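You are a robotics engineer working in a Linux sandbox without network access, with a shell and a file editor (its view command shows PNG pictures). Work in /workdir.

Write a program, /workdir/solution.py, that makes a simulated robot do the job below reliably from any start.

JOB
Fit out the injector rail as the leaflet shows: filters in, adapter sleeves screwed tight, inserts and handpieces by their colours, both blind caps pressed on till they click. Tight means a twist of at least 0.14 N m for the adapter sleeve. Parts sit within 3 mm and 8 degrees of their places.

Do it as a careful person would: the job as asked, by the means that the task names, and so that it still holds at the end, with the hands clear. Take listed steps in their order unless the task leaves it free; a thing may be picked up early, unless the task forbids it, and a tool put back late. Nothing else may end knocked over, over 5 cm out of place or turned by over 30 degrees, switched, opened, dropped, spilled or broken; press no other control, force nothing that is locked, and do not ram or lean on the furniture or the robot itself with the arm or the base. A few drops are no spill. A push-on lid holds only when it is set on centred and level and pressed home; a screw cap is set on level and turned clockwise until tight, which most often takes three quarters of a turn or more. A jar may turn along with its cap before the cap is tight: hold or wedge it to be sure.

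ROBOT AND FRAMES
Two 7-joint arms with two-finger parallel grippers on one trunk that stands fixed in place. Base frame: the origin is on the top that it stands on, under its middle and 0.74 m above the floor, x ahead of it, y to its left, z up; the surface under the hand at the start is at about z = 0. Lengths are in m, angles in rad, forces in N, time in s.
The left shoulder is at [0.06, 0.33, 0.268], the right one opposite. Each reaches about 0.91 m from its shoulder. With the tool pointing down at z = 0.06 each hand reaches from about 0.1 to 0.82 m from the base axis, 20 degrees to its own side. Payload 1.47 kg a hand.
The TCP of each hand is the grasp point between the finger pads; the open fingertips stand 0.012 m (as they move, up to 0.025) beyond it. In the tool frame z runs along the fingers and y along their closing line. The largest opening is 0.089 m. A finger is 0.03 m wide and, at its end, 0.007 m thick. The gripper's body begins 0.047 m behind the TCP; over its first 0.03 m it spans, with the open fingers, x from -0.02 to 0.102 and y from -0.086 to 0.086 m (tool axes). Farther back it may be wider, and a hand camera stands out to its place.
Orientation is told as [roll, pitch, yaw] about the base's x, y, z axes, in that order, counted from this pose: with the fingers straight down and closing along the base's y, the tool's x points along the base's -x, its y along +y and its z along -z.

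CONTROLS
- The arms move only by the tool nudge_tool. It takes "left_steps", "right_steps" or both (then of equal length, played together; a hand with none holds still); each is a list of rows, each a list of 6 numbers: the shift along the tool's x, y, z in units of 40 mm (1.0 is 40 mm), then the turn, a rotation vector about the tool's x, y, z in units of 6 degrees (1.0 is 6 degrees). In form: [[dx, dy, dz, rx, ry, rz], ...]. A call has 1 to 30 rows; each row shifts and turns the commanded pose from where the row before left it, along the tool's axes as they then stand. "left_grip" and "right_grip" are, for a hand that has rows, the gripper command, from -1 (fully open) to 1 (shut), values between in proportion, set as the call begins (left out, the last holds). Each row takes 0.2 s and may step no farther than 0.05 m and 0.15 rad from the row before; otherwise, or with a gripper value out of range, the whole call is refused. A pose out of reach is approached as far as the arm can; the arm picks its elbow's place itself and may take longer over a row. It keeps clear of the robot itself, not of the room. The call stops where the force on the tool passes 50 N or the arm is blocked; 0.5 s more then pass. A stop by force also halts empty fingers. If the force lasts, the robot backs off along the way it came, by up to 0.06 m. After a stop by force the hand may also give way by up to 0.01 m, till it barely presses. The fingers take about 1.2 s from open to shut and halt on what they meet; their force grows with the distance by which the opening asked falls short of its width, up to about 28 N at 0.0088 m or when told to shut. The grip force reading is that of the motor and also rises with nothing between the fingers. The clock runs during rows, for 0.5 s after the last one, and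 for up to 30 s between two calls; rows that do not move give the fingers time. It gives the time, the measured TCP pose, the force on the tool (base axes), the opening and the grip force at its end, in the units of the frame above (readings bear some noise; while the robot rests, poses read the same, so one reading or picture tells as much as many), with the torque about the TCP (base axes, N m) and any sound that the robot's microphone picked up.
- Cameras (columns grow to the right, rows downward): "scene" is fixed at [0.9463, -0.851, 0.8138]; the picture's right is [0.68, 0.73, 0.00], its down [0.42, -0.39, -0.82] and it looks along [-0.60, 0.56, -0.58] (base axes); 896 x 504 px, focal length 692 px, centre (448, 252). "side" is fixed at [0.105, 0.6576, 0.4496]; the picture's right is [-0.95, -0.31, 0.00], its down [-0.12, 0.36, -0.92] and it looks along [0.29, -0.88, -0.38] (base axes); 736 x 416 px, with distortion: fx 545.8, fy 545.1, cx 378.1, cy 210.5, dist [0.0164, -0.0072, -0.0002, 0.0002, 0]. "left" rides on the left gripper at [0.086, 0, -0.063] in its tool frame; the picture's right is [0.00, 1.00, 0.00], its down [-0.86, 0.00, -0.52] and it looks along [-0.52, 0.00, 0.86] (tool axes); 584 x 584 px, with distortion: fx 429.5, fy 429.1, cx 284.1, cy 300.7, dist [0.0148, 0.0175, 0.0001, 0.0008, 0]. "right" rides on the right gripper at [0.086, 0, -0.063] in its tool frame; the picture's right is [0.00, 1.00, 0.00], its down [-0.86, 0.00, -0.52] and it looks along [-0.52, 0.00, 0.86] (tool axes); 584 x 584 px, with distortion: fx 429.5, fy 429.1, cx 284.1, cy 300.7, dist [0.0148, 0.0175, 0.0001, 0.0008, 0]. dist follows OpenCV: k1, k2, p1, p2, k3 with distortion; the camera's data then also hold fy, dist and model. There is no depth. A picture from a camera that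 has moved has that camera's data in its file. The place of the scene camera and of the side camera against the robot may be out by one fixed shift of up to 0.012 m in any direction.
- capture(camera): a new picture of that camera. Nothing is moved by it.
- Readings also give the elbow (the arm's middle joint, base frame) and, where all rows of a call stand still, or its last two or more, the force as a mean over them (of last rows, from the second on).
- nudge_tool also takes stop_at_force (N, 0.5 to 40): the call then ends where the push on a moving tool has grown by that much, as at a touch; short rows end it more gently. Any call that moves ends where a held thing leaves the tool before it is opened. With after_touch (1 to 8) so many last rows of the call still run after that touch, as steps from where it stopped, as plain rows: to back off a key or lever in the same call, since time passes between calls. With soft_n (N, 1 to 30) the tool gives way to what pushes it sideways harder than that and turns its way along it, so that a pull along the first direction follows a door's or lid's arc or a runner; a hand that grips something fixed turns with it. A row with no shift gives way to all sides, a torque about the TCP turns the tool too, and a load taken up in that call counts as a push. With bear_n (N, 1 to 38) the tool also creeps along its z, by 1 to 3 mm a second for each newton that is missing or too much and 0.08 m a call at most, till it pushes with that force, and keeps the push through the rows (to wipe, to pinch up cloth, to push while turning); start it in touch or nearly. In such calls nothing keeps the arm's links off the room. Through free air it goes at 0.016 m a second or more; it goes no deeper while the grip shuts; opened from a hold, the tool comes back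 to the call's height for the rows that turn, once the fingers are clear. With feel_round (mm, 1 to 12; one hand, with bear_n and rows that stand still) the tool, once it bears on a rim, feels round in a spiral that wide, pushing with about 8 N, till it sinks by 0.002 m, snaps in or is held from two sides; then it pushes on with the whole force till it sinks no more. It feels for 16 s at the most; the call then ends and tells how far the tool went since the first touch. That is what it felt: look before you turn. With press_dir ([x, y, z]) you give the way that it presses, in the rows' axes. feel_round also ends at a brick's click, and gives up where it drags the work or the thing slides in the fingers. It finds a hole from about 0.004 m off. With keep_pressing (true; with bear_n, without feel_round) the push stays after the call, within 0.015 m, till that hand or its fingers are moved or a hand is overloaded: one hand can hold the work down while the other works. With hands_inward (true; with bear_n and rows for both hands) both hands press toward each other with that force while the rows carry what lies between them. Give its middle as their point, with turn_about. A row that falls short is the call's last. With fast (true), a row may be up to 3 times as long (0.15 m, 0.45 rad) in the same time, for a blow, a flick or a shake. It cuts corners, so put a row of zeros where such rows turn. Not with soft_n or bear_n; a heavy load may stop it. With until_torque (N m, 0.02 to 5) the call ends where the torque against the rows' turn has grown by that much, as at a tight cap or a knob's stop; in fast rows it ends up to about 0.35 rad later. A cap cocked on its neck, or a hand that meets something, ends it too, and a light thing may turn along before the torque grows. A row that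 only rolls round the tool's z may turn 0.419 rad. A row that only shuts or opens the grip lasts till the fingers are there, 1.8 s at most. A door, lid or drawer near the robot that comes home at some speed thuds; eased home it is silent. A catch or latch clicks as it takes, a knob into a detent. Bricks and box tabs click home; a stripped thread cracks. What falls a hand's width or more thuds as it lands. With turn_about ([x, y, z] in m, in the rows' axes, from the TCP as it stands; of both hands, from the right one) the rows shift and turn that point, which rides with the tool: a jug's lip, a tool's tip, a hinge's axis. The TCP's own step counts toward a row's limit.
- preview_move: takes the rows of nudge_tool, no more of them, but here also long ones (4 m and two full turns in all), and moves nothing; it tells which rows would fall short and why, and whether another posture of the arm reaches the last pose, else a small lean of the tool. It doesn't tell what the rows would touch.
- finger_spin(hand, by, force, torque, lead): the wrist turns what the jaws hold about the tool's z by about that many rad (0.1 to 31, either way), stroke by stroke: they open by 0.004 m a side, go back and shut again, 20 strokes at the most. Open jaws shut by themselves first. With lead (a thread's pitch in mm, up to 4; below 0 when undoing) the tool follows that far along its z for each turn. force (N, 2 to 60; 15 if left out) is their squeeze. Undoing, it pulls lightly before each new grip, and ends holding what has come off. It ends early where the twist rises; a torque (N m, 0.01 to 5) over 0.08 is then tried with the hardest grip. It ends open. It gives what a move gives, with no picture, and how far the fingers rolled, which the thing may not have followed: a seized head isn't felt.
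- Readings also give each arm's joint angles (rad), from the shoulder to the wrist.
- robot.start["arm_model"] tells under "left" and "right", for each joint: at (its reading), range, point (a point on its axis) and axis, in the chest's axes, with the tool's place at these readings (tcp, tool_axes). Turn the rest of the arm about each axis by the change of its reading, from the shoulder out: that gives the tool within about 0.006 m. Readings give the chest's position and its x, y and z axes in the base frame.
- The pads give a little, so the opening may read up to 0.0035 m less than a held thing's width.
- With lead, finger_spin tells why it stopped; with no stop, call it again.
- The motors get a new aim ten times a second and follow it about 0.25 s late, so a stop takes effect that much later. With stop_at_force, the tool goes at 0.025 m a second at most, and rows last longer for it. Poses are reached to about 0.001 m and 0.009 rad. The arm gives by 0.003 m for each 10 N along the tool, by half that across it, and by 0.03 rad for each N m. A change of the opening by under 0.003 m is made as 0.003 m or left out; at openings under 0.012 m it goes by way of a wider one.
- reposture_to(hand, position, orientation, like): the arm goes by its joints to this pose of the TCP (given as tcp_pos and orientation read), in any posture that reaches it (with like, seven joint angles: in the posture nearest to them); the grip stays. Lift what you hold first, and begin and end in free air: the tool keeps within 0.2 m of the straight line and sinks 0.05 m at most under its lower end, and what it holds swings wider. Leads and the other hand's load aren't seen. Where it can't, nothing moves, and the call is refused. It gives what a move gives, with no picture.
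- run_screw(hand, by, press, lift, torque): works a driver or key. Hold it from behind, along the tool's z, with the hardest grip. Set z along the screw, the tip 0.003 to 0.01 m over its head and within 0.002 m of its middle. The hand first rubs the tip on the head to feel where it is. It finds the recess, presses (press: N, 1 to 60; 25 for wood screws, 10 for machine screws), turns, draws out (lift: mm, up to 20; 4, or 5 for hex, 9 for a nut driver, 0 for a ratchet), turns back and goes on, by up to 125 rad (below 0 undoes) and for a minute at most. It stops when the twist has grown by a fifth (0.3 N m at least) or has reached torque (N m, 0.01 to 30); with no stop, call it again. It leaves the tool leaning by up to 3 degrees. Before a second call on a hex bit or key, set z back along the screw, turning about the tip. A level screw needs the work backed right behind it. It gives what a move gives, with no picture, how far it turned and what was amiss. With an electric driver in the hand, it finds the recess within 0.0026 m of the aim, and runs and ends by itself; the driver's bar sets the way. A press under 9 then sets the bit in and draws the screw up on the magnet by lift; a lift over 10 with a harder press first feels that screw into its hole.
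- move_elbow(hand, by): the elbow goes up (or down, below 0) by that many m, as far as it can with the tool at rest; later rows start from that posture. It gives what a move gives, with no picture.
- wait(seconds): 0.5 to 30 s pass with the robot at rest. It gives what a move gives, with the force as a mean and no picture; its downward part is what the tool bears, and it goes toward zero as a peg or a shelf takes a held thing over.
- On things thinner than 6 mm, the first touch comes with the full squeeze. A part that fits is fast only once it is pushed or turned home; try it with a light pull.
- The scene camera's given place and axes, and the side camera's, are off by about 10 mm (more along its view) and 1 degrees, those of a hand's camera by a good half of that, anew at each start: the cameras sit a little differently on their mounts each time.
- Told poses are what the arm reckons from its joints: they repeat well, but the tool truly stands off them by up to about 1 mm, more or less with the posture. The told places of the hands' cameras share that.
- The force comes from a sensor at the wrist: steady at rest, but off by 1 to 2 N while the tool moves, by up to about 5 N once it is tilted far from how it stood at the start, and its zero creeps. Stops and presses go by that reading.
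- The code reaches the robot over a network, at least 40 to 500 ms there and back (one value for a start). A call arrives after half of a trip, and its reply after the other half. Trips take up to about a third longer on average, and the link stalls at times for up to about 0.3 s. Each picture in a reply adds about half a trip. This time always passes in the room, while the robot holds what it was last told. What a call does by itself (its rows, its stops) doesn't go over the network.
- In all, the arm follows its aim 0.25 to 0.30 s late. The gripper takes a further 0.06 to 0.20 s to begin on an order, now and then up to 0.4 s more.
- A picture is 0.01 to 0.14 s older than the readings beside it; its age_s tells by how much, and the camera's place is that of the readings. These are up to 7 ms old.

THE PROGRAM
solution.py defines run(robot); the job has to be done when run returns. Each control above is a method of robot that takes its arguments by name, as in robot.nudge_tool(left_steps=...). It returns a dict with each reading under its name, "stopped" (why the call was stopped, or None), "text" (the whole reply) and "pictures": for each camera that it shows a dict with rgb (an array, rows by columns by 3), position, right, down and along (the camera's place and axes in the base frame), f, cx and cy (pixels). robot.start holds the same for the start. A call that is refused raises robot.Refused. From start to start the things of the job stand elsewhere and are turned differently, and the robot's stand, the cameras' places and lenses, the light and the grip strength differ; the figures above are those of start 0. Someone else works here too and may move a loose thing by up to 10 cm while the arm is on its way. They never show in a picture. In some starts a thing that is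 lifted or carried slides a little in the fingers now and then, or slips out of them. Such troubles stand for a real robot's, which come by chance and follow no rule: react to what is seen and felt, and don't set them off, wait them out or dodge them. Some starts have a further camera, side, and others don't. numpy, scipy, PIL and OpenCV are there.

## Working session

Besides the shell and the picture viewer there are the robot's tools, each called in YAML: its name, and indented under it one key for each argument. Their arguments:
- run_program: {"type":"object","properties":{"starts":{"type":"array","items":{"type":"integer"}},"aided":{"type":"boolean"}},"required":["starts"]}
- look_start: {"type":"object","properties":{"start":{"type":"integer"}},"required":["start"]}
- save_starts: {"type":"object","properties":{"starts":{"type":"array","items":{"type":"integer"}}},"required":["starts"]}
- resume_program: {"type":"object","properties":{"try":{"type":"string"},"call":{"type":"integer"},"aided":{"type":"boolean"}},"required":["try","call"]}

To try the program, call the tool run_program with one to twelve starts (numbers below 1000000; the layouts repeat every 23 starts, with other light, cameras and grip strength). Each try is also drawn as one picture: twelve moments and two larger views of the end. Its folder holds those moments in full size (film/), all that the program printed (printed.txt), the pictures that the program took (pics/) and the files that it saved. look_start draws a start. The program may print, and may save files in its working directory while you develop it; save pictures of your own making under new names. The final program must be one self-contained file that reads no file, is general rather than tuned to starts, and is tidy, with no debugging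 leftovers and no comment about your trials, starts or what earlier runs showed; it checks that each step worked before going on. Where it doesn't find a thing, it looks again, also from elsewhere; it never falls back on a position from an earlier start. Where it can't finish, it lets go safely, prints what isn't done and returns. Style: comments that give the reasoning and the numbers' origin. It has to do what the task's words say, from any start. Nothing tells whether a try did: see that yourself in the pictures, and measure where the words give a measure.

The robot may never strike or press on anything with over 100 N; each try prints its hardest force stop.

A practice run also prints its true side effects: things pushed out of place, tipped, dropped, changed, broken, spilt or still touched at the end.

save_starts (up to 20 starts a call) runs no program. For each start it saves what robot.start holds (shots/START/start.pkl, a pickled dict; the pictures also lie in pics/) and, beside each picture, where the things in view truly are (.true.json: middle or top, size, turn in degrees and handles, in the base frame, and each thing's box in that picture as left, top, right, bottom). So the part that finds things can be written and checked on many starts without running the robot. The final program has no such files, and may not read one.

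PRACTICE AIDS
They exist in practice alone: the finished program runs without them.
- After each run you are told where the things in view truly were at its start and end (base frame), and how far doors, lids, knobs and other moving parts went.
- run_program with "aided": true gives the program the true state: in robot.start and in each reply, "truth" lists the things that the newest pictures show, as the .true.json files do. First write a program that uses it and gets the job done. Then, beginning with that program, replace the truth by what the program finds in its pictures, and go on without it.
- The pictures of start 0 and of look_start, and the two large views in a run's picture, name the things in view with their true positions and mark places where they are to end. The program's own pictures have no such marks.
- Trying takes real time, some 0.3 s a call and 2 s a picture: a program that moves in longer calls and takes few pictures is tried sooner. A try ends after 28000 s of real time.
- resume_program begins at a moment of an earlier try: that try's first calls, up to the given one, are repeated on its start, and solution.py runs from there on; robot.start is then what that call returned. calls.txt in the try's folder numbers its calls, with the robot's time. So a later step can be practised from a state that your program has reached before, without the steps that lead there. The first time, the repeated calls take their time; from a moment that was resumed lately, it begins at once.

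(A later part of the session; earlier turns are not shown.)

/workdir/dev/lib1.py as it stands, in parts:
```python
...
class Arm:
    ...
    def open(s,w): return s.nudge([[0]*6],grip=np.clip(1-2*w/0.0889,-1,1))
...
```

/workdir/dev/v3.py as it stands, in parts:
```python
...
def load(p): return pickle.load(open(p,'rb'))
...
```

```bash
cd /workdir; cat dev/v3.py dev/v2.py dev/t8.py; cat dev/lib1.py; cat dev/lib0.py; cat dev/e7.py
```

```text
import sys,glob,json; sys.path.insert(0,'/workdir')
for f in sorted(glob.glob('/workdir/src/[a-y]_*.py')): exec(compile(open(f).read(),f,'exec'))
import pickle,time
from tools_mont import mont
np.set_printoptions(precision=4, suppress=True, linewidth=170)
def load(p): return pickle.load(open(p,'rb'))
def show(s,pts=(),scale=1,col=(0,0,255),im=None):
    if im is None: im=cv2.resize(np.clip(s.rgb[...,::-1]*150,0,255).astype(np.uint8),None,fx=scale,fy=scale,interpolation=cv2.INTER_CUBIC)
    for p in pts:
        if np.all(np.abs(p)<2000): cv2.circle(im,(int((p[0]+.5)*scale*16-8),int((p[1]+.5)*scale*16-8)),12,col,-1,cv2.LINE_AA,4)
    return im
def crop(v,part,txt='',n=200):
    p,t=part_outline(part.kind,apply(inv(part.pose),v.pos)); u=v.project(apply(part.pose,p)); sc=n/max(np.ptp(u,axis=0).max()*1.8,40)
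    im=cv2.getRectSubPix(show(v,u,sc),(n,n),tuple(map(float,(u.min(0)+u.max(0))/2*sc))); cv2.putText(im,txt,(2,12),0,0.4,(0,255,255),1); return im
def views_of(L,side,names=None,mount=CAMERA):
    L=[l for l in L if l['side']==side]; rot=lambda p:Rotation.from_matrix(np.c_[p['right'],p['down'],p['along']]).as_matrix()@CAMERA[:3,:3].T
    off=np.median([rot(l['pic']).T@(l['pic']['position']-l['p']) for l in L],0); out=[]
    for l in L:
        if names and l['name'] not in names: continue
        h=np.eye(4); h[:3,:3]=rot(l['pic']); h[:3,3]=l['pic']['position']-h[:3,:3]@off
        v=View(l['pic'],h,l['w'],mount); v.l=l; out.append(v)
    return out
def truth(s):
    T={}
    for f in glob.glob(f'/workdir/shots/{s%23}/pics/*.true.json'):
        d=json.load(open(f)); d=d if isinstance(d,list) else d.get('things',d)
        for t in d: T[t['name'],tuple(t['centre'])]=1
    return list(T)
import sys; sys.path.insert(0,'/workdir')
exec(open('/workdir/src/a_head.py').read())
import pickle
from tools_mont import mont
np.set_printoptions(precision=4, suppress=True, linewidth=170)
def load(p): return pickle.load(open(p,'rb'))
def strokes(lines,step=0.002):
    pts,tan=[],[]
    for a,b in np.array(lines,float):
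        n=max(2,int(norm(b-a)/step)); pts.append(a+(b-a)*np.linspace(0.15,0.85,n)[:,None]); tan.append(np.tile((b-a)/norm(b-a),(n,1)))
    return np.vstack(pts),np.vstack(tan)
def finger_outline(w):
    y,z=w/2,tip_depth(w)-0.0025
    L=[((0.016,y+0.002,z),(0.016,y+0.0069,z)),((0.016,y+0.0069,z),(0.016,y+0.0069,z-0.014)),((0.0145,y,z+0.0012),(-0.0145,y,z+0.0012)),((-0.0145,y,z+0.0012),(-0.0145,y,z-0.03))]
    if w<0.05: L+=[((0.0082,y+0.0095,z-0.0092),(0.0082,y+0.0138,z-0.0092)),((0.0082,y+0.0138,z-0.0092),(0.0082,y+0.0138,z-0.027))]
    return strokes(np.concatenate([L,np.multiply(L,[1,-1,1])]),0.0015)
def turned_outline(body,rims,belts,eye):
    ring=lambda r,z:(circle(r,z),np.cross(UP,circle(1.0)))
    parts=[]
    if body:
        edge=[ring(r,z) for r,z in body]; far=norm(eye[:2])
        for (r,z0),(r1,z1) in zip(body,body[1:]):
            if r==r1 and far>r:
                for a in np.arctan2(eye[1],eye[0])+np.arccos(r/far)*np.array([-1,1]):
                    edge.append(strokes([[(r*np.cos(a),r*np.sin(a),z) for z in (z0,z1)]],0.003))
        p,t=map(np.vstack,zip(*edge)); axes=np.linalg.svd([eye])[2]; c=(p-eye)@axes.T; flat=c[:,1:]/c[:,:1]
        eq=ConvexHull(flat).equations; on=(flat@eq[:,:2].T+eq[:,2]).max(1)>-1e-4; parts.append((p[on],t[on]))
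    if eye[2]>0: parts+=[ring(r,z) for r,z in rims]
    for r,z in belts:
        p,t=ring(r,z); on=(p[:,:2]@eye[:2])>0.25*r*norm(eye[:2]); parts.append((p[on],t[on]))
    return tuple(map(np.vstack,zip(*parts)))
class View:
    def __init__(s,pic,hand,w,mount):
        s.K=np.array([[pic['f'],0,pic['cx']],[0,pic.get('fy',pic['f']),pic['cy']],[0,0,1]]); s.w=w; s.hand=hand
        s.size=np.array(pic['rgb'].shape[1::-1])
        mx,my=cv2.initUndistortRectifyMap(s.K,np.array(pic.get('dist',np.zeros(5)),float),None,s.K,tuple(map(int,s.size)),cv2.CV_32FC1)
        rgb=cv2.remap(pic['rgb'].astype(np.float32),mx,my,cv2.INTER_CUBIC,borderMode=cv2.BORDER_REPLICATE)
        s.rgb=np.clip(rgb,1,None)/np.median(rgb[:380].reshape(-1,3),axis=0); s.grey=s.rgb.mean(2)
        sm=cv2.GaussianBlur(s.rgb,(0,0),0.7); d=(cv2.Sobel(sm,-1,1,0)+1j*cv2.Sobel(sm,-1,0,1))/8
        s.grain=((d*d).mean(2)/((abs(d)**2).mean(2)+0.025**2)).astype(np.complex64)
        s.aim(mount)
    def aim(s,mount):
        s.mount=mount; s.pose=s.hand@mount; s.pos=s.pose[:3,3]; s.from_base=inv(s.pose); s.from_tool=inv(mount)
        m=np.zeros(s.size[::-1],np.uint8); m[3:-3,3:-3]=1; y,z=s.w/2,tip_depth(s.w)
        for sg in (-1,1):
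            for box in ([(x,y+dy,zz) for x in(-.016,.016) for dy in(0,.007) for zz in(z-.0015,-.04)],[(x,y+dy,zz) for x in(-.012,.011) for dy,zz in((0,z-.011),(.0145,z-.011),(0,-.045))],[(x,y+dy,zz) for x in(-.012,.016) for dy,zz in((0,z-.035),(.02,z-.035),(.055,-.045),(0,-.045))]):
                h=cv2.convexHull(s.pixels(apply(s.from_tool,np.multiply(box,[1,sg,1]))).astype(np.int32)); cv2.fillConvexPoly(m,h,0)
        s.clear=cv2.erode(m,np.ones((5,5)))
    def pixels(s,c): 
        u=c@s.K.T; return u[...,:2]/np.maximum(u[...,2:],1e-3)
    def project(s,X): return s.pixels(apply(s.from_base,X))
    def sample(s,img,u):
        ij=np.clip(np.rint(u),0,s.size-1).astype(int); return img[ij[...,1],ij[...,0]]
    def on_plane(s,uv,z):
        r=np.c_[uv,np.ones(len(uv))]@inv(s.K).T@s.pose[:3,:3].T
        return s.pos+r*((z-s.pos[2])/r[:,2])[:,None]
    def trace(s,pose,p,t):
        u=s.pixels(apply(pose,p)); d=s.pixels(apply(pose,p+1e-4*t))-u; d/=norm(d,axis=1)[:,None]+1e-12
        return u,np.c_[-d[:,1],d[:,0]]
    def support(s,u,n,blur):
        g=cv2.GaussianBlur(s.grain.view(np.float32).reshape(*s.grain.shape,2),(0,0),blur)
        return (s.sample(g,u)*np.c_[n[:,0]**2-n[:,1]**2,2*n[:,0]*n[:,1]]).sum(-1)
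    def rings(s,z,r0,r1,centre,half,least=0.25,eps=0.03):
        px=(s.pos[2]-z)/s.K[0,0]; res=max(0.0004,0.75*px)
        N=int(2*half/res)+1; o=np.array(centre[:2])-half
        H=s.K@s.from_base[:3]@np.array([[res,0,o[0]],[0,res,o[1]],[0,0,z],[0,0,1]])
        g=cv2.warpPerspective(s.rgb,H,(N,N),flags=cv2.INTER_LINEAR|cv2.WARP_INVERSE_MAP,borderMode=cv2.BORDER_REPLICATE)
        g=cv2.GaussianBlur(g,(0,0),0.5*px/res)
        dx,dy=cv2.Sobel(g,-1,1,0)*(px/res/8),cv2.Sobel(g,-1,0,1)*(px/res/8); xx,yy,xy=(dx*dx).mean(2),(dy*dy).mean(2),(dx*dy).mean(2); tot=xx+yy+eps**2
        n=int(r1/res)+2; Y,X=np.mgrid[-n:n+1,-n:n+1]*res; rr=np.hypot(X,Y)
        w=np.clip((rr-r0)/res+.5,0,1)*np.clip((r1-rr)/res+.5,0,1); w/=w.sum(); a=2*np.arctan2(Y,X)
        resp=cv2.filter2D((xx-yy)/tot,-1,w*np.cos(a))+cv2.filter2D(2*xy/tot,-1,w*np.sin(a))
        peaks=np.argwhere((resp>=cv2.dilate(resp,np.ones((n,n))))&(resp>least)); out=[]
        for i,j in peaks:
            if min(i,j)<3 or max(i,j)>=len(resp)-3: continue
            p=np.clip(resp[i-3:i+4,j-3:j+4]-0.85*resp[i,j],0,None); c=np.array(ndimage.center_of_mass(p))-3
            X=np.r_[o+res*np.array([j+c[1],i+c[0]]),z]
            if s.sample(s.clear,s.project(X+circle(r1))).mean()>0.8: out.append((float(resp[i,j]),X))
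        return sorted(out,key=lambda a:-a[0])
    def edges(s,u,n,reach):
        st=np.arange(-reach-2,reach+2.01,0.5); t=np.c_[n[:,1],-n[:,0]]
        P=(u[:,None]+st[None,:,None]*n[:,None])
        prof=sum(cv2.remap(s.rgb,(P+k*t[:,None]).astype(np.float32),None,cv2.INTER_LINEAR,borderMode=cv2.BORDER_REPLICATE) for k in(-1.5,0,1.5))/3
        g=2*ndimage.gaussian_filter1d(prof,1.4,axis=1,order=1); g=np.sqrt((g**2).mean(2))
        peak=g[:,4:-4]*((g[:,4:-4]>=g[:,3:-5])&(g[:,4:-4]>=g[:,5:-3]))
        k=np.argmax(peak*np.exp(-0.5*(st[4:-4]/reach)**2),axis=1); i=np.arange(len(u))
        a,b,c=g[i,k+3],g[i,k+4],g[i,k+5]; off=st[k+4]+0.5*np.clip(0.5*(a-c)/(a-2*b+c-1e-9),-1,1)
        return off, peak[i,k]*((u>4).all(1)&(u<s.size-5).all(1))
    def show(s,pts=(),scale=1,col=(0,0,255),im=None):
        if im is None: im=cv2.resize(np.clip(s.rgb[...,::-1]*150,0,255).astype(np.uint8),None,fx=scale,fy=scale,interpolation=cv2.INTER_CUBIC)
        for p in pts:
            if np.all(np.abs(p)<2000): cv2.circle(im,(int((p[0]+.5)*scale*16-8),int((p[1]+.5)*scale*16-8)),12,col,-1,cv2.LINE_AA,4)
        return im
def calibrate(V):
    shifts=grid(np.arange(-.012,.0121,.0012),np.arange(-.012,.0121,.0012),np.arange(-.03,.031,.003)); score=0
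    for v in V:
        p,t=finger_outline(v.w); p,t=p[::3],t[::3]; _,n=v.trace(inv(CAMERA),p,t)
        score=score+v.support(v.pixels(apply(inv(CAMERA),p)-shifts[:,None]),n,3).mean(1)
    x=np.r_[shifts[score.argmax()],0,0,0]
    for reach in (6,4,2,2):
        M=[]
        for v in V:
            p,t=finger_outline(v.w); u,n=v.trace(inv(CAMERA@frame(x[:3],x[3:])),p,t); off,st=v.edges(u,n,reach); ok=st>0.05; M.append((v,p[ok],(u+off[:,None]*n)[ok],n[ok]))
        def f(x):
            m=inv(CAMERA@frame(x[:3],x[3:])); return np.concatenate([((v.pixels(apply(m,p))-q)*n).sum(1)/0.3 for v,p,q,n in M]+[x[3:]/0.01])
        r=least_squares(f,x,loss='cauchy',x_scale=1e-3); x=r.x
    return x,np.median(abs(r.fun))*0.3
def views_of(L,side,names=None,mount=CAMERA):
    L=[l for l in L if l['side']==side]; rot=lambda p:Rotation.from_matrix(np.c_[p['right'],p['down'],p['along']]).as_matrix()@CAMERA[:3,:3].T
    off=np.median([rot(l['pic']).T@(l['pic']['position']-l['p']) for l in L],0); out=[]
    for l in L:
        if names and l['name'] not in names: continue
        h=np.eye(4); h[:3,:3]=rot(l['pic']); h[:3,3]=l['pic']['position']-h[:3,:3]@off
        v=View(l['pic'],h,l['w'],mount); v.l=l; out.append(v)
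    return out
def ports(x): return apply(frame([x[0],x[1],0],[0,0,x[2]]),[[0,0.06*(2.5-k),0.0455] for k in range(6)])
def joint(V,S,x,rail):
    obs=[];M=[]
    for v in S:
        v.aim(CAMERA@frame(x[:3],x[3:6]))
        for j,p in enumerate(ports(rail)):
            if not v.sample(v.clear,v.project(p)) or v.project(p)[1]>370: continue
            c=v.rings(0.0455,0.006,0.0098,p,0.02,0.35)
            if c: obs.append((v,j,v.project(c[0][1])))
    for v in V:
        p,t=finger_outline(v.w); u,n=v.trace(inv(CAMERA@frame(x[:3],x[3:6])),p,t); off,st=v.edges(u,n,2); ok=st>0.05; M.append((v,p[ok],(u+off[:,None]*n)[ok],n[ok]))
    def f(x):
        m=CAMERA@frame(x[:3],x[3:6]); P=ports(x[6:9])+x[9]*UP
        return np.concatenate([((v.pixels(apply(inv(m),p))-q)*n).sum(1)/1.0 for v,p,q,n in M]+[(v.pixels(apply(inv(v.hand@m),P[j]))-u)/0.5 for v,j,u in obs]+[[x[9]/0.0006]])
    return least_squares(f,np.r_[x[:6],rail,0],loss='soft_l1',x_scale=1e-3).x
from v3 import *
MO=load('/workdir/tmp/mounts.pkl'); ims=[]; err={}
for s in (1,2,3,5,7,10,13,15,19,22):
    L=load(f'/workdir/runs/009_start{s}/log.pkl'); T=truth(s); hits={t:0 for t in T}; caps=[]; t0=time.time()
    for side in ('left','right'):
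        for v in views_of(L,side,['survey'],MO[s,side]):
            for p in find_parts(v):
                c=[t for t in T if p.kind.name in t[0] and p.colour in t[0] and norm(p.pos[:2]-t[1][:2])<0.012]
                if c: hits[c[0]]+=1; err.setdefault(p.kind.name,[]).append([*(p.pos[:2]-c[0][1][:2])*1e3,p.score])
                elif p.kind is CAP:
                    k=[c for c in caps if norm(c[0]-p.pos)<0.01]
                    if k: k[0][1].append(round(p.score,2))
                    else: caps.append((p.pos,[round(p.score,2)],crop(v,p,f'{s} {p} {p.score:.2f}',150)))
                else: ims.append(crop(v,p,f'{s} {p} {p.score:.2f}',150))
    ims+=[c[2] for c in caps if len(c[1])<3]
    print(s,round(time.time()-t0,1),{f"{t[0][0]}{t[0].split()[-1][:3]}{i}":n for i,(t,n) in enumerate(hits.items()) if n<2},[(np.round(c[0][:2],3).tolist(),len(c[1]),min(c[1])) for c in caps])
for k,e in err.items(): e=np.array(e); print(k,len(e),'mean',e.mean(0),'std',e.std(0),'max',abs(e).max(0),'score',np.percentile(e[:,2],[0,5,50]))
print(len(ims)); cv2.imwrite('/workdir/tmp/m0.png',mont(ims[:50],10))
import numpy as np, cv2, pickle, time, os
from scipy.spatial.transform import Rotation as Rot
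np.set_printoptions(precision=4, suppress=True, linewidth=160)
R0=np.diag([-1.,1,-1])
A_=np.radians(31.16); C0=np.c_[[0,1,0],[-np.cos(A_),0,-np.sin(A_)],[-np.sin(A_),0,np.cos(A_)]]
def ori(rpy): return Rot.from_euler('xyz',rpy).as_matrix()@R0
def rpy(R): return [float(a) for a in Rot.from_matrix(R@R0).as_euler('xyz')]
def down(yaw,pitch=0,roll=0): return Rot.from_euler('z',yaw).as_matrix()@Rot.from_euler('xy',[roll,pitch]).as_matrix()@R0
LOG=[]
class Arm:
    def __init__(s,robot,side):
        s.r=robot; s.side=side; s.take(robot.start); s.cp=s.p.copy(); s.cR=s.R.copy(); s.S=np.array([0.06,0.33 if side=='left' else -0.33,0])
    def take(s,d):
        s.d=d; s.p=np.array(d[s.side+'_tcp_pos']); s.R=ori(d[s.side+'_orientation'])
        s.w=d[s.side+'_width']; s.f=np.array(d[s.side+'_contact_force']); s.t=np.array(d[s.side+'_wrist_torque']); s.q=np.array(d[s.side+'_joint angles'])
        return d
    def rows(s,p,R,step=0.04,turn=0.14):
        p0=s.cp; Ra=s.cR
        rv=Rot.from_matrix(Ra.T@R).as_rotvec(); d=np.array(p)-p0
        n=max(1,int(np.ceil(max(np.linalg.norm(d)/step,np.linalg.norm(rv)/turn))))
        s.cp=np.array(p,float); s.cR=R
        return [[*map(float,(Ra@Rot.from_rotvec(rv*i/n).as_matrix()).T@d/n/0.04),*map(float,rv/n/np.radians(6))] for i in range(n)]
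    def nudge(s,rows,grip=None,**k):
        a={s.side+'_steps':rows}
        if grip is not None: a[s.side+'_grip']=float(grip)
        d=s.take(s.r.nudge_tool(**a,**k))
        if d['stopped']: s.cp=s.p.copy()
        return d
    def go(s,p,R=None,grip=None,step=0.04,**k):
        rows=s.rows(p,s.cR if R is None else R,step)
        for i in range(0,len(rows),30): d=s.nudge(rows[i:i+30],grip,**k)
        return d
    def open(s,w): return s.nudge([[0]*6],grip=np.clip(1-2*w/0.0889,-1,1))
    def swing(s,p,yaw,pitch=0):
        """Cartesian move that keeps the wrist joint off its stops."""
        az=lambda p:np.arctan2(p[1]-s.S[1],p[0]-s.S[0])
        x=-s.cR[:,0]; y0=np.arctan2(-s.cR[0,1],s.cR[1,1]); p0=s.cp.copy(); t0=-np.arcsin(x[2])
        s0=(y0-az(p0)+0.2)%(2*np.pi)-0.2 if (s.q[6]>0)==(s.side=='right') else (y0-az(p0)-0.2)%(2*np.pi)+0.2
        s1=(yaw-az(p))%(2*np.pi); n=int(max(np.linalg.norm(p-p0)/0.035,(abs(s1-s0)+abs(az(p)-az(p0)))/0.12,abs(pitch-t0)/0.08))+1
        rows=[]
        for i in range(1,n+1):
            pi=p0+(np.array(p)-p0)*i/n; rows+=s.rows(pi,down(az(pi)+s0+(s1-s0)*i/n,t0+(pitch-t0)*i/n),0.049,0.149)
        for i in range(0,len(rows),30): d=s.nudge(rows[i:i+30])
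    def home(s):
        s.go([*s.cp[:2],0.36]); sg=1 if s.side=='left' else -1
        p=s.S+[0.30,0,0.34]; s.take(s.r.reposture_to(hand=s.side,position=list(map(float,p)),orientation=rpy(down(np.pi/2)),like=[0,-0.5,0,2.2,0,1.4,-sg*1.57])); s.cp=p; s.cR=down(np.pi/2)
    def show(s,tag=''):
        print(tag,'t',s.d['clock'],'p',s.p,'w',s.w,'g',s.d[s.side+'_grip_force'],'F',s.f,'T',s.t,'q7',s.q[6],(s.d['stopped'] or '')[:90],s.d.get('sound',''))
    def snap(s,name):
        d=s.r.capture(camera=s.side); pic=d['pictures'][s.side]
        LOG.append(dict(name=name,side=s.side,pic=pic,p=s.p,R=s.R,cp=s.cp.copy(),cR=s.cR.copy(),w=s.w,q=s.q,truth=d.get('truth')))
        Rt=np.c_[pic['right'],pic['down'],pic['along']]@C0.T; pt=pic['position']-Rt@[0.086,0,-0.063]
        print(name,s.side,'tcp-cmd',np.round(s.cR.T@(s.p-s.cp)*1e3,1),'cam-cmd',np.round(s.cR.T@(pt-s.cp)*1e3,1),np.round(Rot.from_matrix(s.cR.T@Rt).as_rotvec()*1e3,1),'q',np.round(s.q,1))
        return d
def dump(): pickle.dump(LOG,open('log.pkl','wb'))
import sys
def quiet(): sys.stdout=open('out.txt','w',buffering=1)
def tip(w): return 0.012+np.sqrt(0.055**2-(w/2-0.009)**2)-0.04204
def repost(A,p,yaw,pit=0):
    az=np.arctan2(p[1]-A.S[1],p[0]-A.S[0]); s=(yaw-az)%(2*np.pi); sg=1 if A.side=='left' else -1
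    A.take(A.r.reposture_to(hand=A.side,position=list(map(float,p)),orientation=rpy(down(yaw,pit)),like=[float(-sg*az),-0.2,0,2.4,0,0.9,float(sg*(s-np.pi))])); A.cp=np.array(p,float); A.cR=down(yaw,pit)
def V(*a): return np.array(a,float)
import numpy as np, cv2, pickle, time, os
from scipy.spatial.transform import Rotation as Rot
np.set_printoptions(precision=4, suppress=True, linewidth=160)
R0=np.diag([-1.,1,-1])
def ori(rpy): return Rot.from_euler('xyz',rpy).as_matrix()@R0
def down(yaw,pitch=0,roll=0): return Rot.from_euler('z',yaw).as_matrix()@Rot.from_euler('xy',[roll,pitch]).as_matrix()@R0
class Arm:
    def __init__(s,robot,side):
        s.r=robot; s.side=side; s.take(robot.start)
    def take(s,d):
        s.d=d; s.p=np.array(d[s.side+'_tcp_pos']); s.R=ori(d[s.side+'_orientation'])
        s.w=d[s.side+'_width']; s.f=np.array(d[s.side+'_contact_force']); s.t=np.array(d[s.side+'_wrist_torque']); s.q=np.array(d[s.side+'_joint angles'])
        return d
    def rows(s,p,R,step=0.04,turn=0.14,p0=None,Ra=None):
        p0=s.p if p0 is None else p0; Ra=s.R if Ra is None else Ra
        rv=Rot.from_matrix(Ra.T@R).as_rotvec(); d=np.array(p)-p0
        n=max(1,int(np.ceil(max(np.linalg.norm(d)/step,np.linalg.norm(rv)/turn))))
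        out=[]
        for i in range(n):
            Ri=Ra@Rot.from_rotvec(rv*i/n).as_matrix()
            out.append([*map(float,Ri.T@d/n/0.04),*map(float,rv/n/np.radians(6))])
        return out
    def nudge(s,rows,grip=None,**k):
        a={s.side+'_steps':rows}
        if grip is not None: a[s.side+'_grip']=float(grip)
        return s.take(s.r.nudge_tool(**a,**k))
    def go(s,p,R=None,grip=None,step=0.04,**k):
        R=s.R if R is None else R
        rows=s.rows(p,R,step)
        for i in range(0,len(rows),30):
            d=s.nudge(rows[i:i+30],grip,**k)
        return d
    def show(s,tag=''):
        print(tag,'t',s.d['clock'],'p',s.p,'rpy',s.d[s.side+'_orientation'],'w',s.w,'F',s.f,'T',s.t,'q',s.q,'stop',s.d['stopped'],'pics',list(s.d.get('pictures',{})))
    def snap(s,name):
        d=s.take(s.r.capture(camera=s.side)) if False else s.r.capture(camera=s.side)
        pic=d['pictures'][s.side]
        cv2.imwrite(name+'.png',pic['rgb'][...,::-1])
        pickle.dump(dict(pic=pic,d={k:v for k,v in d.items() if k!='pictures'},p=s.p,R=s.R,w=s.w,q=s.q),open(name+'.pkl','wb'))
        return d
class Kin:
    def __init__(s,start,side):
        m=start['arm_model'][side]; o=np.array(start['chest position'])
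        s.q0=np.array(m['at']); s.pt=np.array(m['point'])+o; s.ax=np.array(m['axis']); s.ax/=np.linalg.norm(s.ax,axis=1)[:,None]
        s.tcp=np.array(m['tcp'])+o; s.R=Rot.from_matrix(np.array(m['tool_axes']).T).as_matrix(); s.lim=np.array(m['range'])
    def fk(s,q):
        R=np.eye(3); t=np.zeros(3); P=[];A=[]
        for i in range(7):
            P.append(R@s.pt[i]+t); A.append(R@s.ax[i]); Ri=cv2.Rodrigues(s.ax[i]*(q[i]-s.q0[i]))[0]
            t=t+R@(s.pt[i]-Ri@s.pt[i]); R=R@Ri
        return R@s.tcp+t,R@s.R,np.array(P),np.array(A)
    def ik(s,p,R,q,n=60):
        q=np.array(q,float)
        for _ in range(n):
            pp,RR,P,A=s.fk(q); e=np.r_[p-pp,0.3*Rot.from_matrix(R@RR.T).as_rotvec(),-0.1*q[2]]
            J=np.vstack([np.cross(A,pp-P).T,0.3*A.T,0.1*np.eye(7)[2]])
            dq=np.linalg.solve(J.T@J+1e-5*np.eye(7),J.T@e); q=np.clip(q+dq*min(1,0.4/np.abs(dq).max()),s.lim[:,0],s.lim[:,1])
            if np.abs(e).max()<1e-5: return q,True
        return q,False
def longrows(p0,R0_,poses):
    out=[]
    for p,R in poses:
        out.append([*map(float,R0_.T@(np.array(p)-p0)/0.04),*map(float,Rot.from_matrix(R0_.T@R).as_rotvec()/np.radians(6))]); p0,R0_=np.array(p),R
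    return out
def rpy(R): return [float(a) for a in Rot.from_matrix(R@R0).as_euler('xyz')]
def campose(xy,z,yaw,pit):
    R=down(yaw,pit); return V(*xy,z)-R@V(0.086,0,-0.063)
def run(robot):
    quiet()
    L=Arm(robot,'left'); R=Arm(robot,'right'); D=np.radians
    odd=L.p[1]>0.4
    for A,sg in ((R,-1),(L,1)):
        A.go([*A.cp[:2],0.36]); repost(A,V(0.30,sg*0.50,0.36),D(180))
    for A,sg in ((L,1),(R,-1)):
        st=[((0.30,0.20),90),((0.30,0.12),90),((0.26,-0.08),60),((0.26,-0.16),60)] if sg>0 else [((0.28,-0.46),90),((0.28,-0.38),90),((0.26,-0.20),-60),((0.26,-0.12),-60)]
        if odd: st+=[((0.45,sg*0.25),90*sg),((0.14,sg*0.08),180),((0.14,sg*0.10),sg*90),((-0.12,sg*0.12),sg*20),((-0.1,sg*0.14),-sg*30)]
        for xy,yaw in st:
            try: repost(A,campose(xy,0.42,D(yaw),D(20)),D(yaw),D(20)); A.snap('survey')
            except robot.Refused as e: print(xy,yaw,e)
        c=(0.26,-0.14) if not odd else (0.21,0.13)
        az=np.arctan2(c[1]-A.S[1],c[0]-A.S[0])
        repost(A,V(*c,0.33),az+D(45))
        for s,w in ((45,0.0889),(135,0.065),(225,0.045),(315,0.03)):
            A.open(w); repost(A,V(*c,0.19),az+D(s)); A.snap('calib')
        A.open(0.0889); A.go([*c,0.33]); repost(A,V(0.30,sg*0.50,0.36),D(180))
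    dump()
```

View /workdir/start0/pics/000_scene.png

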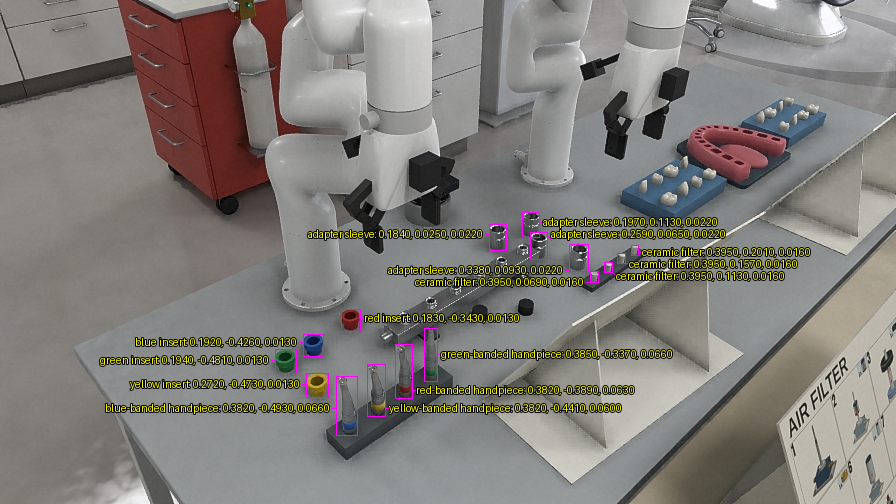

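```bash
cd /workdir; cat dev/show.py; cat tools_mont.py; python3 - <<'E'
import pickle
for r in ('006','007','008'):
    L=pickle.load(open(f'runs/{r}_start0/log.pkl','rb')); print(r,[(i,l['name'],l['side'][0]) for i,l in enumerate(L)])
L=pickle.load(open('runs/009_start22/log.pkl','rb')); print([(i,l['name'],l['side'][0]) for i,l in enumerate(L)])
E
cat dev/e6.py | head -80
```

```text
import sys; sys.path.insert(0,'/workdir/dev')
from cam0 import *
L=load(sys.argv[1]); 
if len(sys.argv)==2: print([(i,l['name'],l['side'][0]) for i,l in enumerate(L)]); sys.exit()
idx=eval(sys.argv[2]); cols=int(sys.argv[3]); w=int(sys.argv[4])
ims=[]
for i in idx:
    im=L[i]['pic']['rgb'][...,::-1].copy(); cv2.putText(im,f"{i} {L[i]['name']}",(5,20),0,0.7,(0,255,255),2); ims.append(im)
cv2.imwrite('/workdir/tmp/m0.png',mont(ims,cols,w))
import cv2,sys,numpy as np
def mont(ims,cols,w=None):
    h0,w0=ims[0].shape[:2]
    if w: h0=int(h0*w/w0); w0=w
    ims=[cv2.resize(i,(w0,h0),interpolation=cv2.INTER_AREA if i.shape[1]>w0 else cv2.INTER_CUBIC) for i in ims]
    while len(ims)%cols: ims.append(np.zeros_like(ims[0]))
    return np.vstack([np.hstack(ims[i:i+cols]) for i in range(0,len(ims),cols)])
006 [(0, 'survey', 'l'), (1, 'survey', 'l'), (2, 'survey', 'l'), (3, 'survey', 'l'), (4, 'finger', 'l'), (5, 'finger', 'l'), (6, 'finger', 'l'), (7, 'finger', 'l'), (8, 'rail', 'l'), (9, 'rail', 'l'), (10, 'rail', 'l'), (11, 'rail', 'l'), (12, 'rail', 'l'), (13, 'rail', 'l'), (14, 'rail', 'l'), (15, 'rail', 'l'), (16, 'rail', 'l'), (17, 'survey', 'r'), (18, 'survey', 'r'), (19, 'survey', 'r'), (20, 'survey', 'r'), (21, 'finger', 'r'), (22, 'finger', 'r'), (23, 'finger', 'r'), (24, 'finger', 'r'), (25, 'rail', 'r'), (26, 'rail', 'r'), (27, 'rail', 'r'), (28, 'rail', 'r'), (29, 'rail', 'r'), (30,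 'rail', 'r'), (31, 'rail', 'r'), (32, 'rail', 'r'), (33, 'rail', 'r'), (34, 'hand', 'r'), (35, 'hand', 'r'), (36, 'hand', 'r')]
007 [(0, 'f_hover', 'l'), (1, 'f_grip', 'l'), (2, 'f_lift', 'l'), (3, 'f_port', 'l'), (4, 'f_in', 'l'), (5, 'f_done', 'l'), (6, 'f_hover', 'l'), (7, 'f_grip', 'l'), (8, 'f_lift', 'l'), (9, 'f_port', 'l'), (10, 'f_in', 'l'), (11, 'f_done', 'l'), (12, 'f_hover', 'l'), (13, 'f_grip', 'l'), (14, 'f_lift', 'l'), (15, 'f_port', 'l'), (16, 'f_in', 'l'), (17, 'f_done', 'l'), (18, 'f_hover', 'l'), (19, 'f_grip', 'l'), (20, 'f_lift', 'l'), (21, 'f_port', 'l'), (22, 'f_in', 'l'), (23, 'f_done', 'l'), (24, 's_hover', 'l'), (25, 's_grip', 'l'), (26, 's_lift', 'l'), (27, 's_port', 'l'), (28, 's_on', 'l'), (29, 's_done', 'l'), (30, 's_hover', 'l'), (31, 's_grip', 'l'), (32, 's_lift', 'l'), (33, 's_port', 'l'), (34, 's_on', 'l'), (35, 's_done', 'l')]
008 [(0, 's_hover', 'l'), (1, 's_lift', 'l'), (2, 's_port', 'l'), (3, 's_done', 'l'), (4, 's_hover', 'l'), (5, 's_lift', 'l'), (6, 's_port', 'l'), (7, 's_done', 'l'), (8, 'c_hover', 'l'), (9, 'c_lift', 'l'), (10, 'c_port', 'l'), (11, 'c_on', 'l'), (12, 'c_done', 'l'), (13, 'c_hover', 'l'), (14, 'c_lift', 'l'), (15, 'c_port', 'l'), (16, 'c_on', 'l'), (17, 'c_done', 'l'), (18, 'i_hover', 'r'), (19, 'i_lift', 'r'), (20, 'i_port', 'r'), (21, 'side', 'l'), (22, 'i_done', 'r'), (23, 'i_hover', 'r'), (24, 'i_lift', 'r'), (25, 'i_port', 'r'), (26, 'side', 'l'), (27, 'i_done', 'r'), (28, 'i_hover', 'r'), (29, 'i_lift', 'r'), (30, 'i_port', 'r'), (31, 'side', 'l'), (32, 'i_done', 'r'), (33, 'i_hover', 'r'), (34, 'i_lift', 'r'), (35, 'i_port', 'r'), (36, 'side', 'l'), (37, 'i_done', 'r'), (38, 'h_hover', 'r'), (39, 'h_grip', 'r'), (40, 'h_lift', 'r'), (41, 'h_port', 'r'), (42, 'side', 'l'), (43, 'h_done', 'r'), (44, 'h_hover',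 'r'), (45, 'h_grip', 'r'), (46, 'h_lift', 'r'), (47, 'h_port', 'r'), (48, 'side', 'l'), (49, 'h_done', 'r'), (50, 'h_hover', 'r'), (51, 'h_grip', 'r'), (52, 'h_lift', 'r'), (53, 'h_port', 'r'), (54, 'side', 'l'), (55, 'h_done', 'r'), (56, 'h_hover', 'r'), (57, 'h_grip', 'r'), (58, 'h_lift', 'r'), (59, 'h_port', 'r'), (60, 'side', 'l'), (61, 'h_done', 'r'), (62, 'side', 'l')]
[(0, 'survey', 'l'), (1, 'survey', 'l'), (2, 'survey', 'l'), (3, 'survey', 'l'), (4, 'survey', 'l'), (5, 'survey', 'l'), (6, 'survey', 'l'), (7, 'survey', 'l'), (8, 'survey', 'l'), (9, 'calib', 'l'), (10, 'calib', 'l'), (11, 'calib', 'l'), (12, 'calib', 'l'), (13, 'survey', 'r'), (14, 'survey', 'r'), (15, 'survey', 'r'), (16, 'survey', 'r'), (17, 'survey', 'r'), (18, 'survey', 'r'), (19, 'survey', 'r'), (20, 'survey', 'r'), (21, 'survey', 'r'), (22, 'calib', 'r'), (23, 'calib', 'r'), (24, 'calib', 'r'), (25, 'calib', 'r')]
def run(robot):
    quiet()
    L=Arm(robot,'left'); R=Arm(robot,'right'); D=np.radians
    ports=[V(0.2648,-0.1392+0.06*(2.5-k)) for k in range(6)]
    def extra(A):
        e=[l for l in A.d['text'].split('\n') if not l.startswith(('left','right','chest','clock','stopped'))]
        if e: print(e,[k for k in A.d if not k.startswith(('left','right','chest'))])
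    def touch(A,z,f=4,step=0.004):
        A.go([*A.cp[:2],z],step=step,stop_at_force=f); A.show('touch'); extra(A)
    def bear(A,f,n=5,**k):
        A.nudge([[0]*6]*n,bear_n=f,**k); A.show(f'bear{f}'); extra(A); A.cp=A.p.copy()
    for k,(x,y),yaw in ((3,(0.184,0.025),110),(4,(0.259,0.065),0)):
        L.swing(V(x,y,0.14),D(yaw)); L.open(0.05); L.go([x,y,0.09]); L.snap('s_hover')
        L.go([x,y,0.028+0.0245]); L.open(0); L.show('grip'); L.go([x,y,0.16]); L.snap('s_lift')
        repost(L,V(*ports[k],0.17),D(20)); L.go([*ports[k],0.115]); L.snap('s_port'); touch(L,0.08); bear(L,6)
        L.take(robot.finger_spin(hand='left',by=30.0,force=15,torque=0.22,lead=1.5)); L.show('spin'); extra(L)
        L.cp=L.p.copy(); L.cR=L.R.copy(); L.open(0.05); L.go([*L.cp[:2],0.14]); L.snap('s_done')
    for k,(x,y) in ((0,(0.3614,-0.0844)),(5,(0.3176,-0.1584))):
        repost(L,V(x,y,0.18),D(100 if k==0 else 180)); L.open(0.045); L.go([x,y,0.07]); L.snap('c_hover')
        L.go([x,y,0.005+0.0245]); L.open(0); L.show('grip'); L.go([x,y,0.14]); L.snap('c_lift')
        repost(L,V(*ports[k],0.18),D(10)); L.go([*ports[k],0.095]); L.snap('c_port'); touch(L,0.05)
        for f in (8,16,24,32): bear(L,f)
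        L.snap('c_on'); L.open(0.045); L.go([*ports[k],0.095]); L.open(0.0); L.go([*ports[k],0.085]); touch(L,0.06); bear(L,35,8); L.go([*ports[k],0.14]); L.open(0.06); L.snap('c_done')
    repost(L,V(0.30,0.12,0.2),D(90)); L.swing(V(0.30,0.12,0.16),D(-70),D(-45))
    for k,(x,y),tilt in ((1,(0.183,-0.343),-15),(2,(0.192,-0.426),-8),(3,(0.194,-0.481),0),(4,(0.272,-0.473),0)):
        az=np.arctan2(y+0.33,x-0.06); yaw=az+np.pi+(-0.35 if k==1 else 0); Rt=down(yaw,D(tilt)); back=-Rt[:,2]*0.0245
        repost(R,V(x+0.06,y,0.2),yaw,D(tilt)); R.open(0.05); R.go(V(x,y,0.06)+back); R.snap('i_hover')
        R.go(V(x,y,0.017)+back); R.open(0); R.show('grip'); R.go(V(x,y,0.1)+back); R.snap('i_lift'); R.go(V(x+0.06,y,0.2))
        repost(R,V(*ports[k],0.22),D(180),D(tilt)); back=-R.cR[:,2]*0.0245; R.go(V(*ports[k],0.108)+back); R.snap('i_port'); touch(R,0.09)
        for f in (8,16,24): bear(R,f)
        L.snap('side'); R.open(0.05); R.go([*R.cp[:2],0.18]); R.snap('i_done')
    for k,y in ((1,-0.389),(2,-0.493),(3,-0.337),(4,-0.441)):
        x=0.385; repost(R,V(x,y,0.24),D(-25 if k in(2,4) else 25) if 0 else D(155)); R.open(0.036); R.go([x,y,0.16]); R.snap('h_hover')
        touch(R,0.058+0.025,4,0.01); R.open(0); R.show('grip'); R.snap('h_grip'); R.go([x,y,0.13],stop_at_force=20); R.show('pull'); R.go([x,y,0.29]); R.snap('h_lift')
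        R.swing(V(*ports[k],0.29),D(155)); R.go([*ports[k],0.18]); R.snap('h_port'); touch(R,0.12)
        for f in (8,16): bear(R,f)
        L.snap('side'); R.open(0.036); R.go([*R.cp[:2],0.28]); R.snap('h_done')
    repost(R,V(0.35,-0.45,0.3),D(180)); L.snap('side')
    dump()
```

```bash
cd /workdir; python3 dev/show.py runs/008_start0/log.pkl "[0,1,2,3,8,9,10,12,18,19,20,22,38,39,40,41,43,62]" 6 330; cp tmp/m0.png tmp/m1.png; python3 dev/show.py runs/009_start5/log.pkl "[0,1,2,3,8,9,10,11]" 4 480
```

```text
(no output)
```

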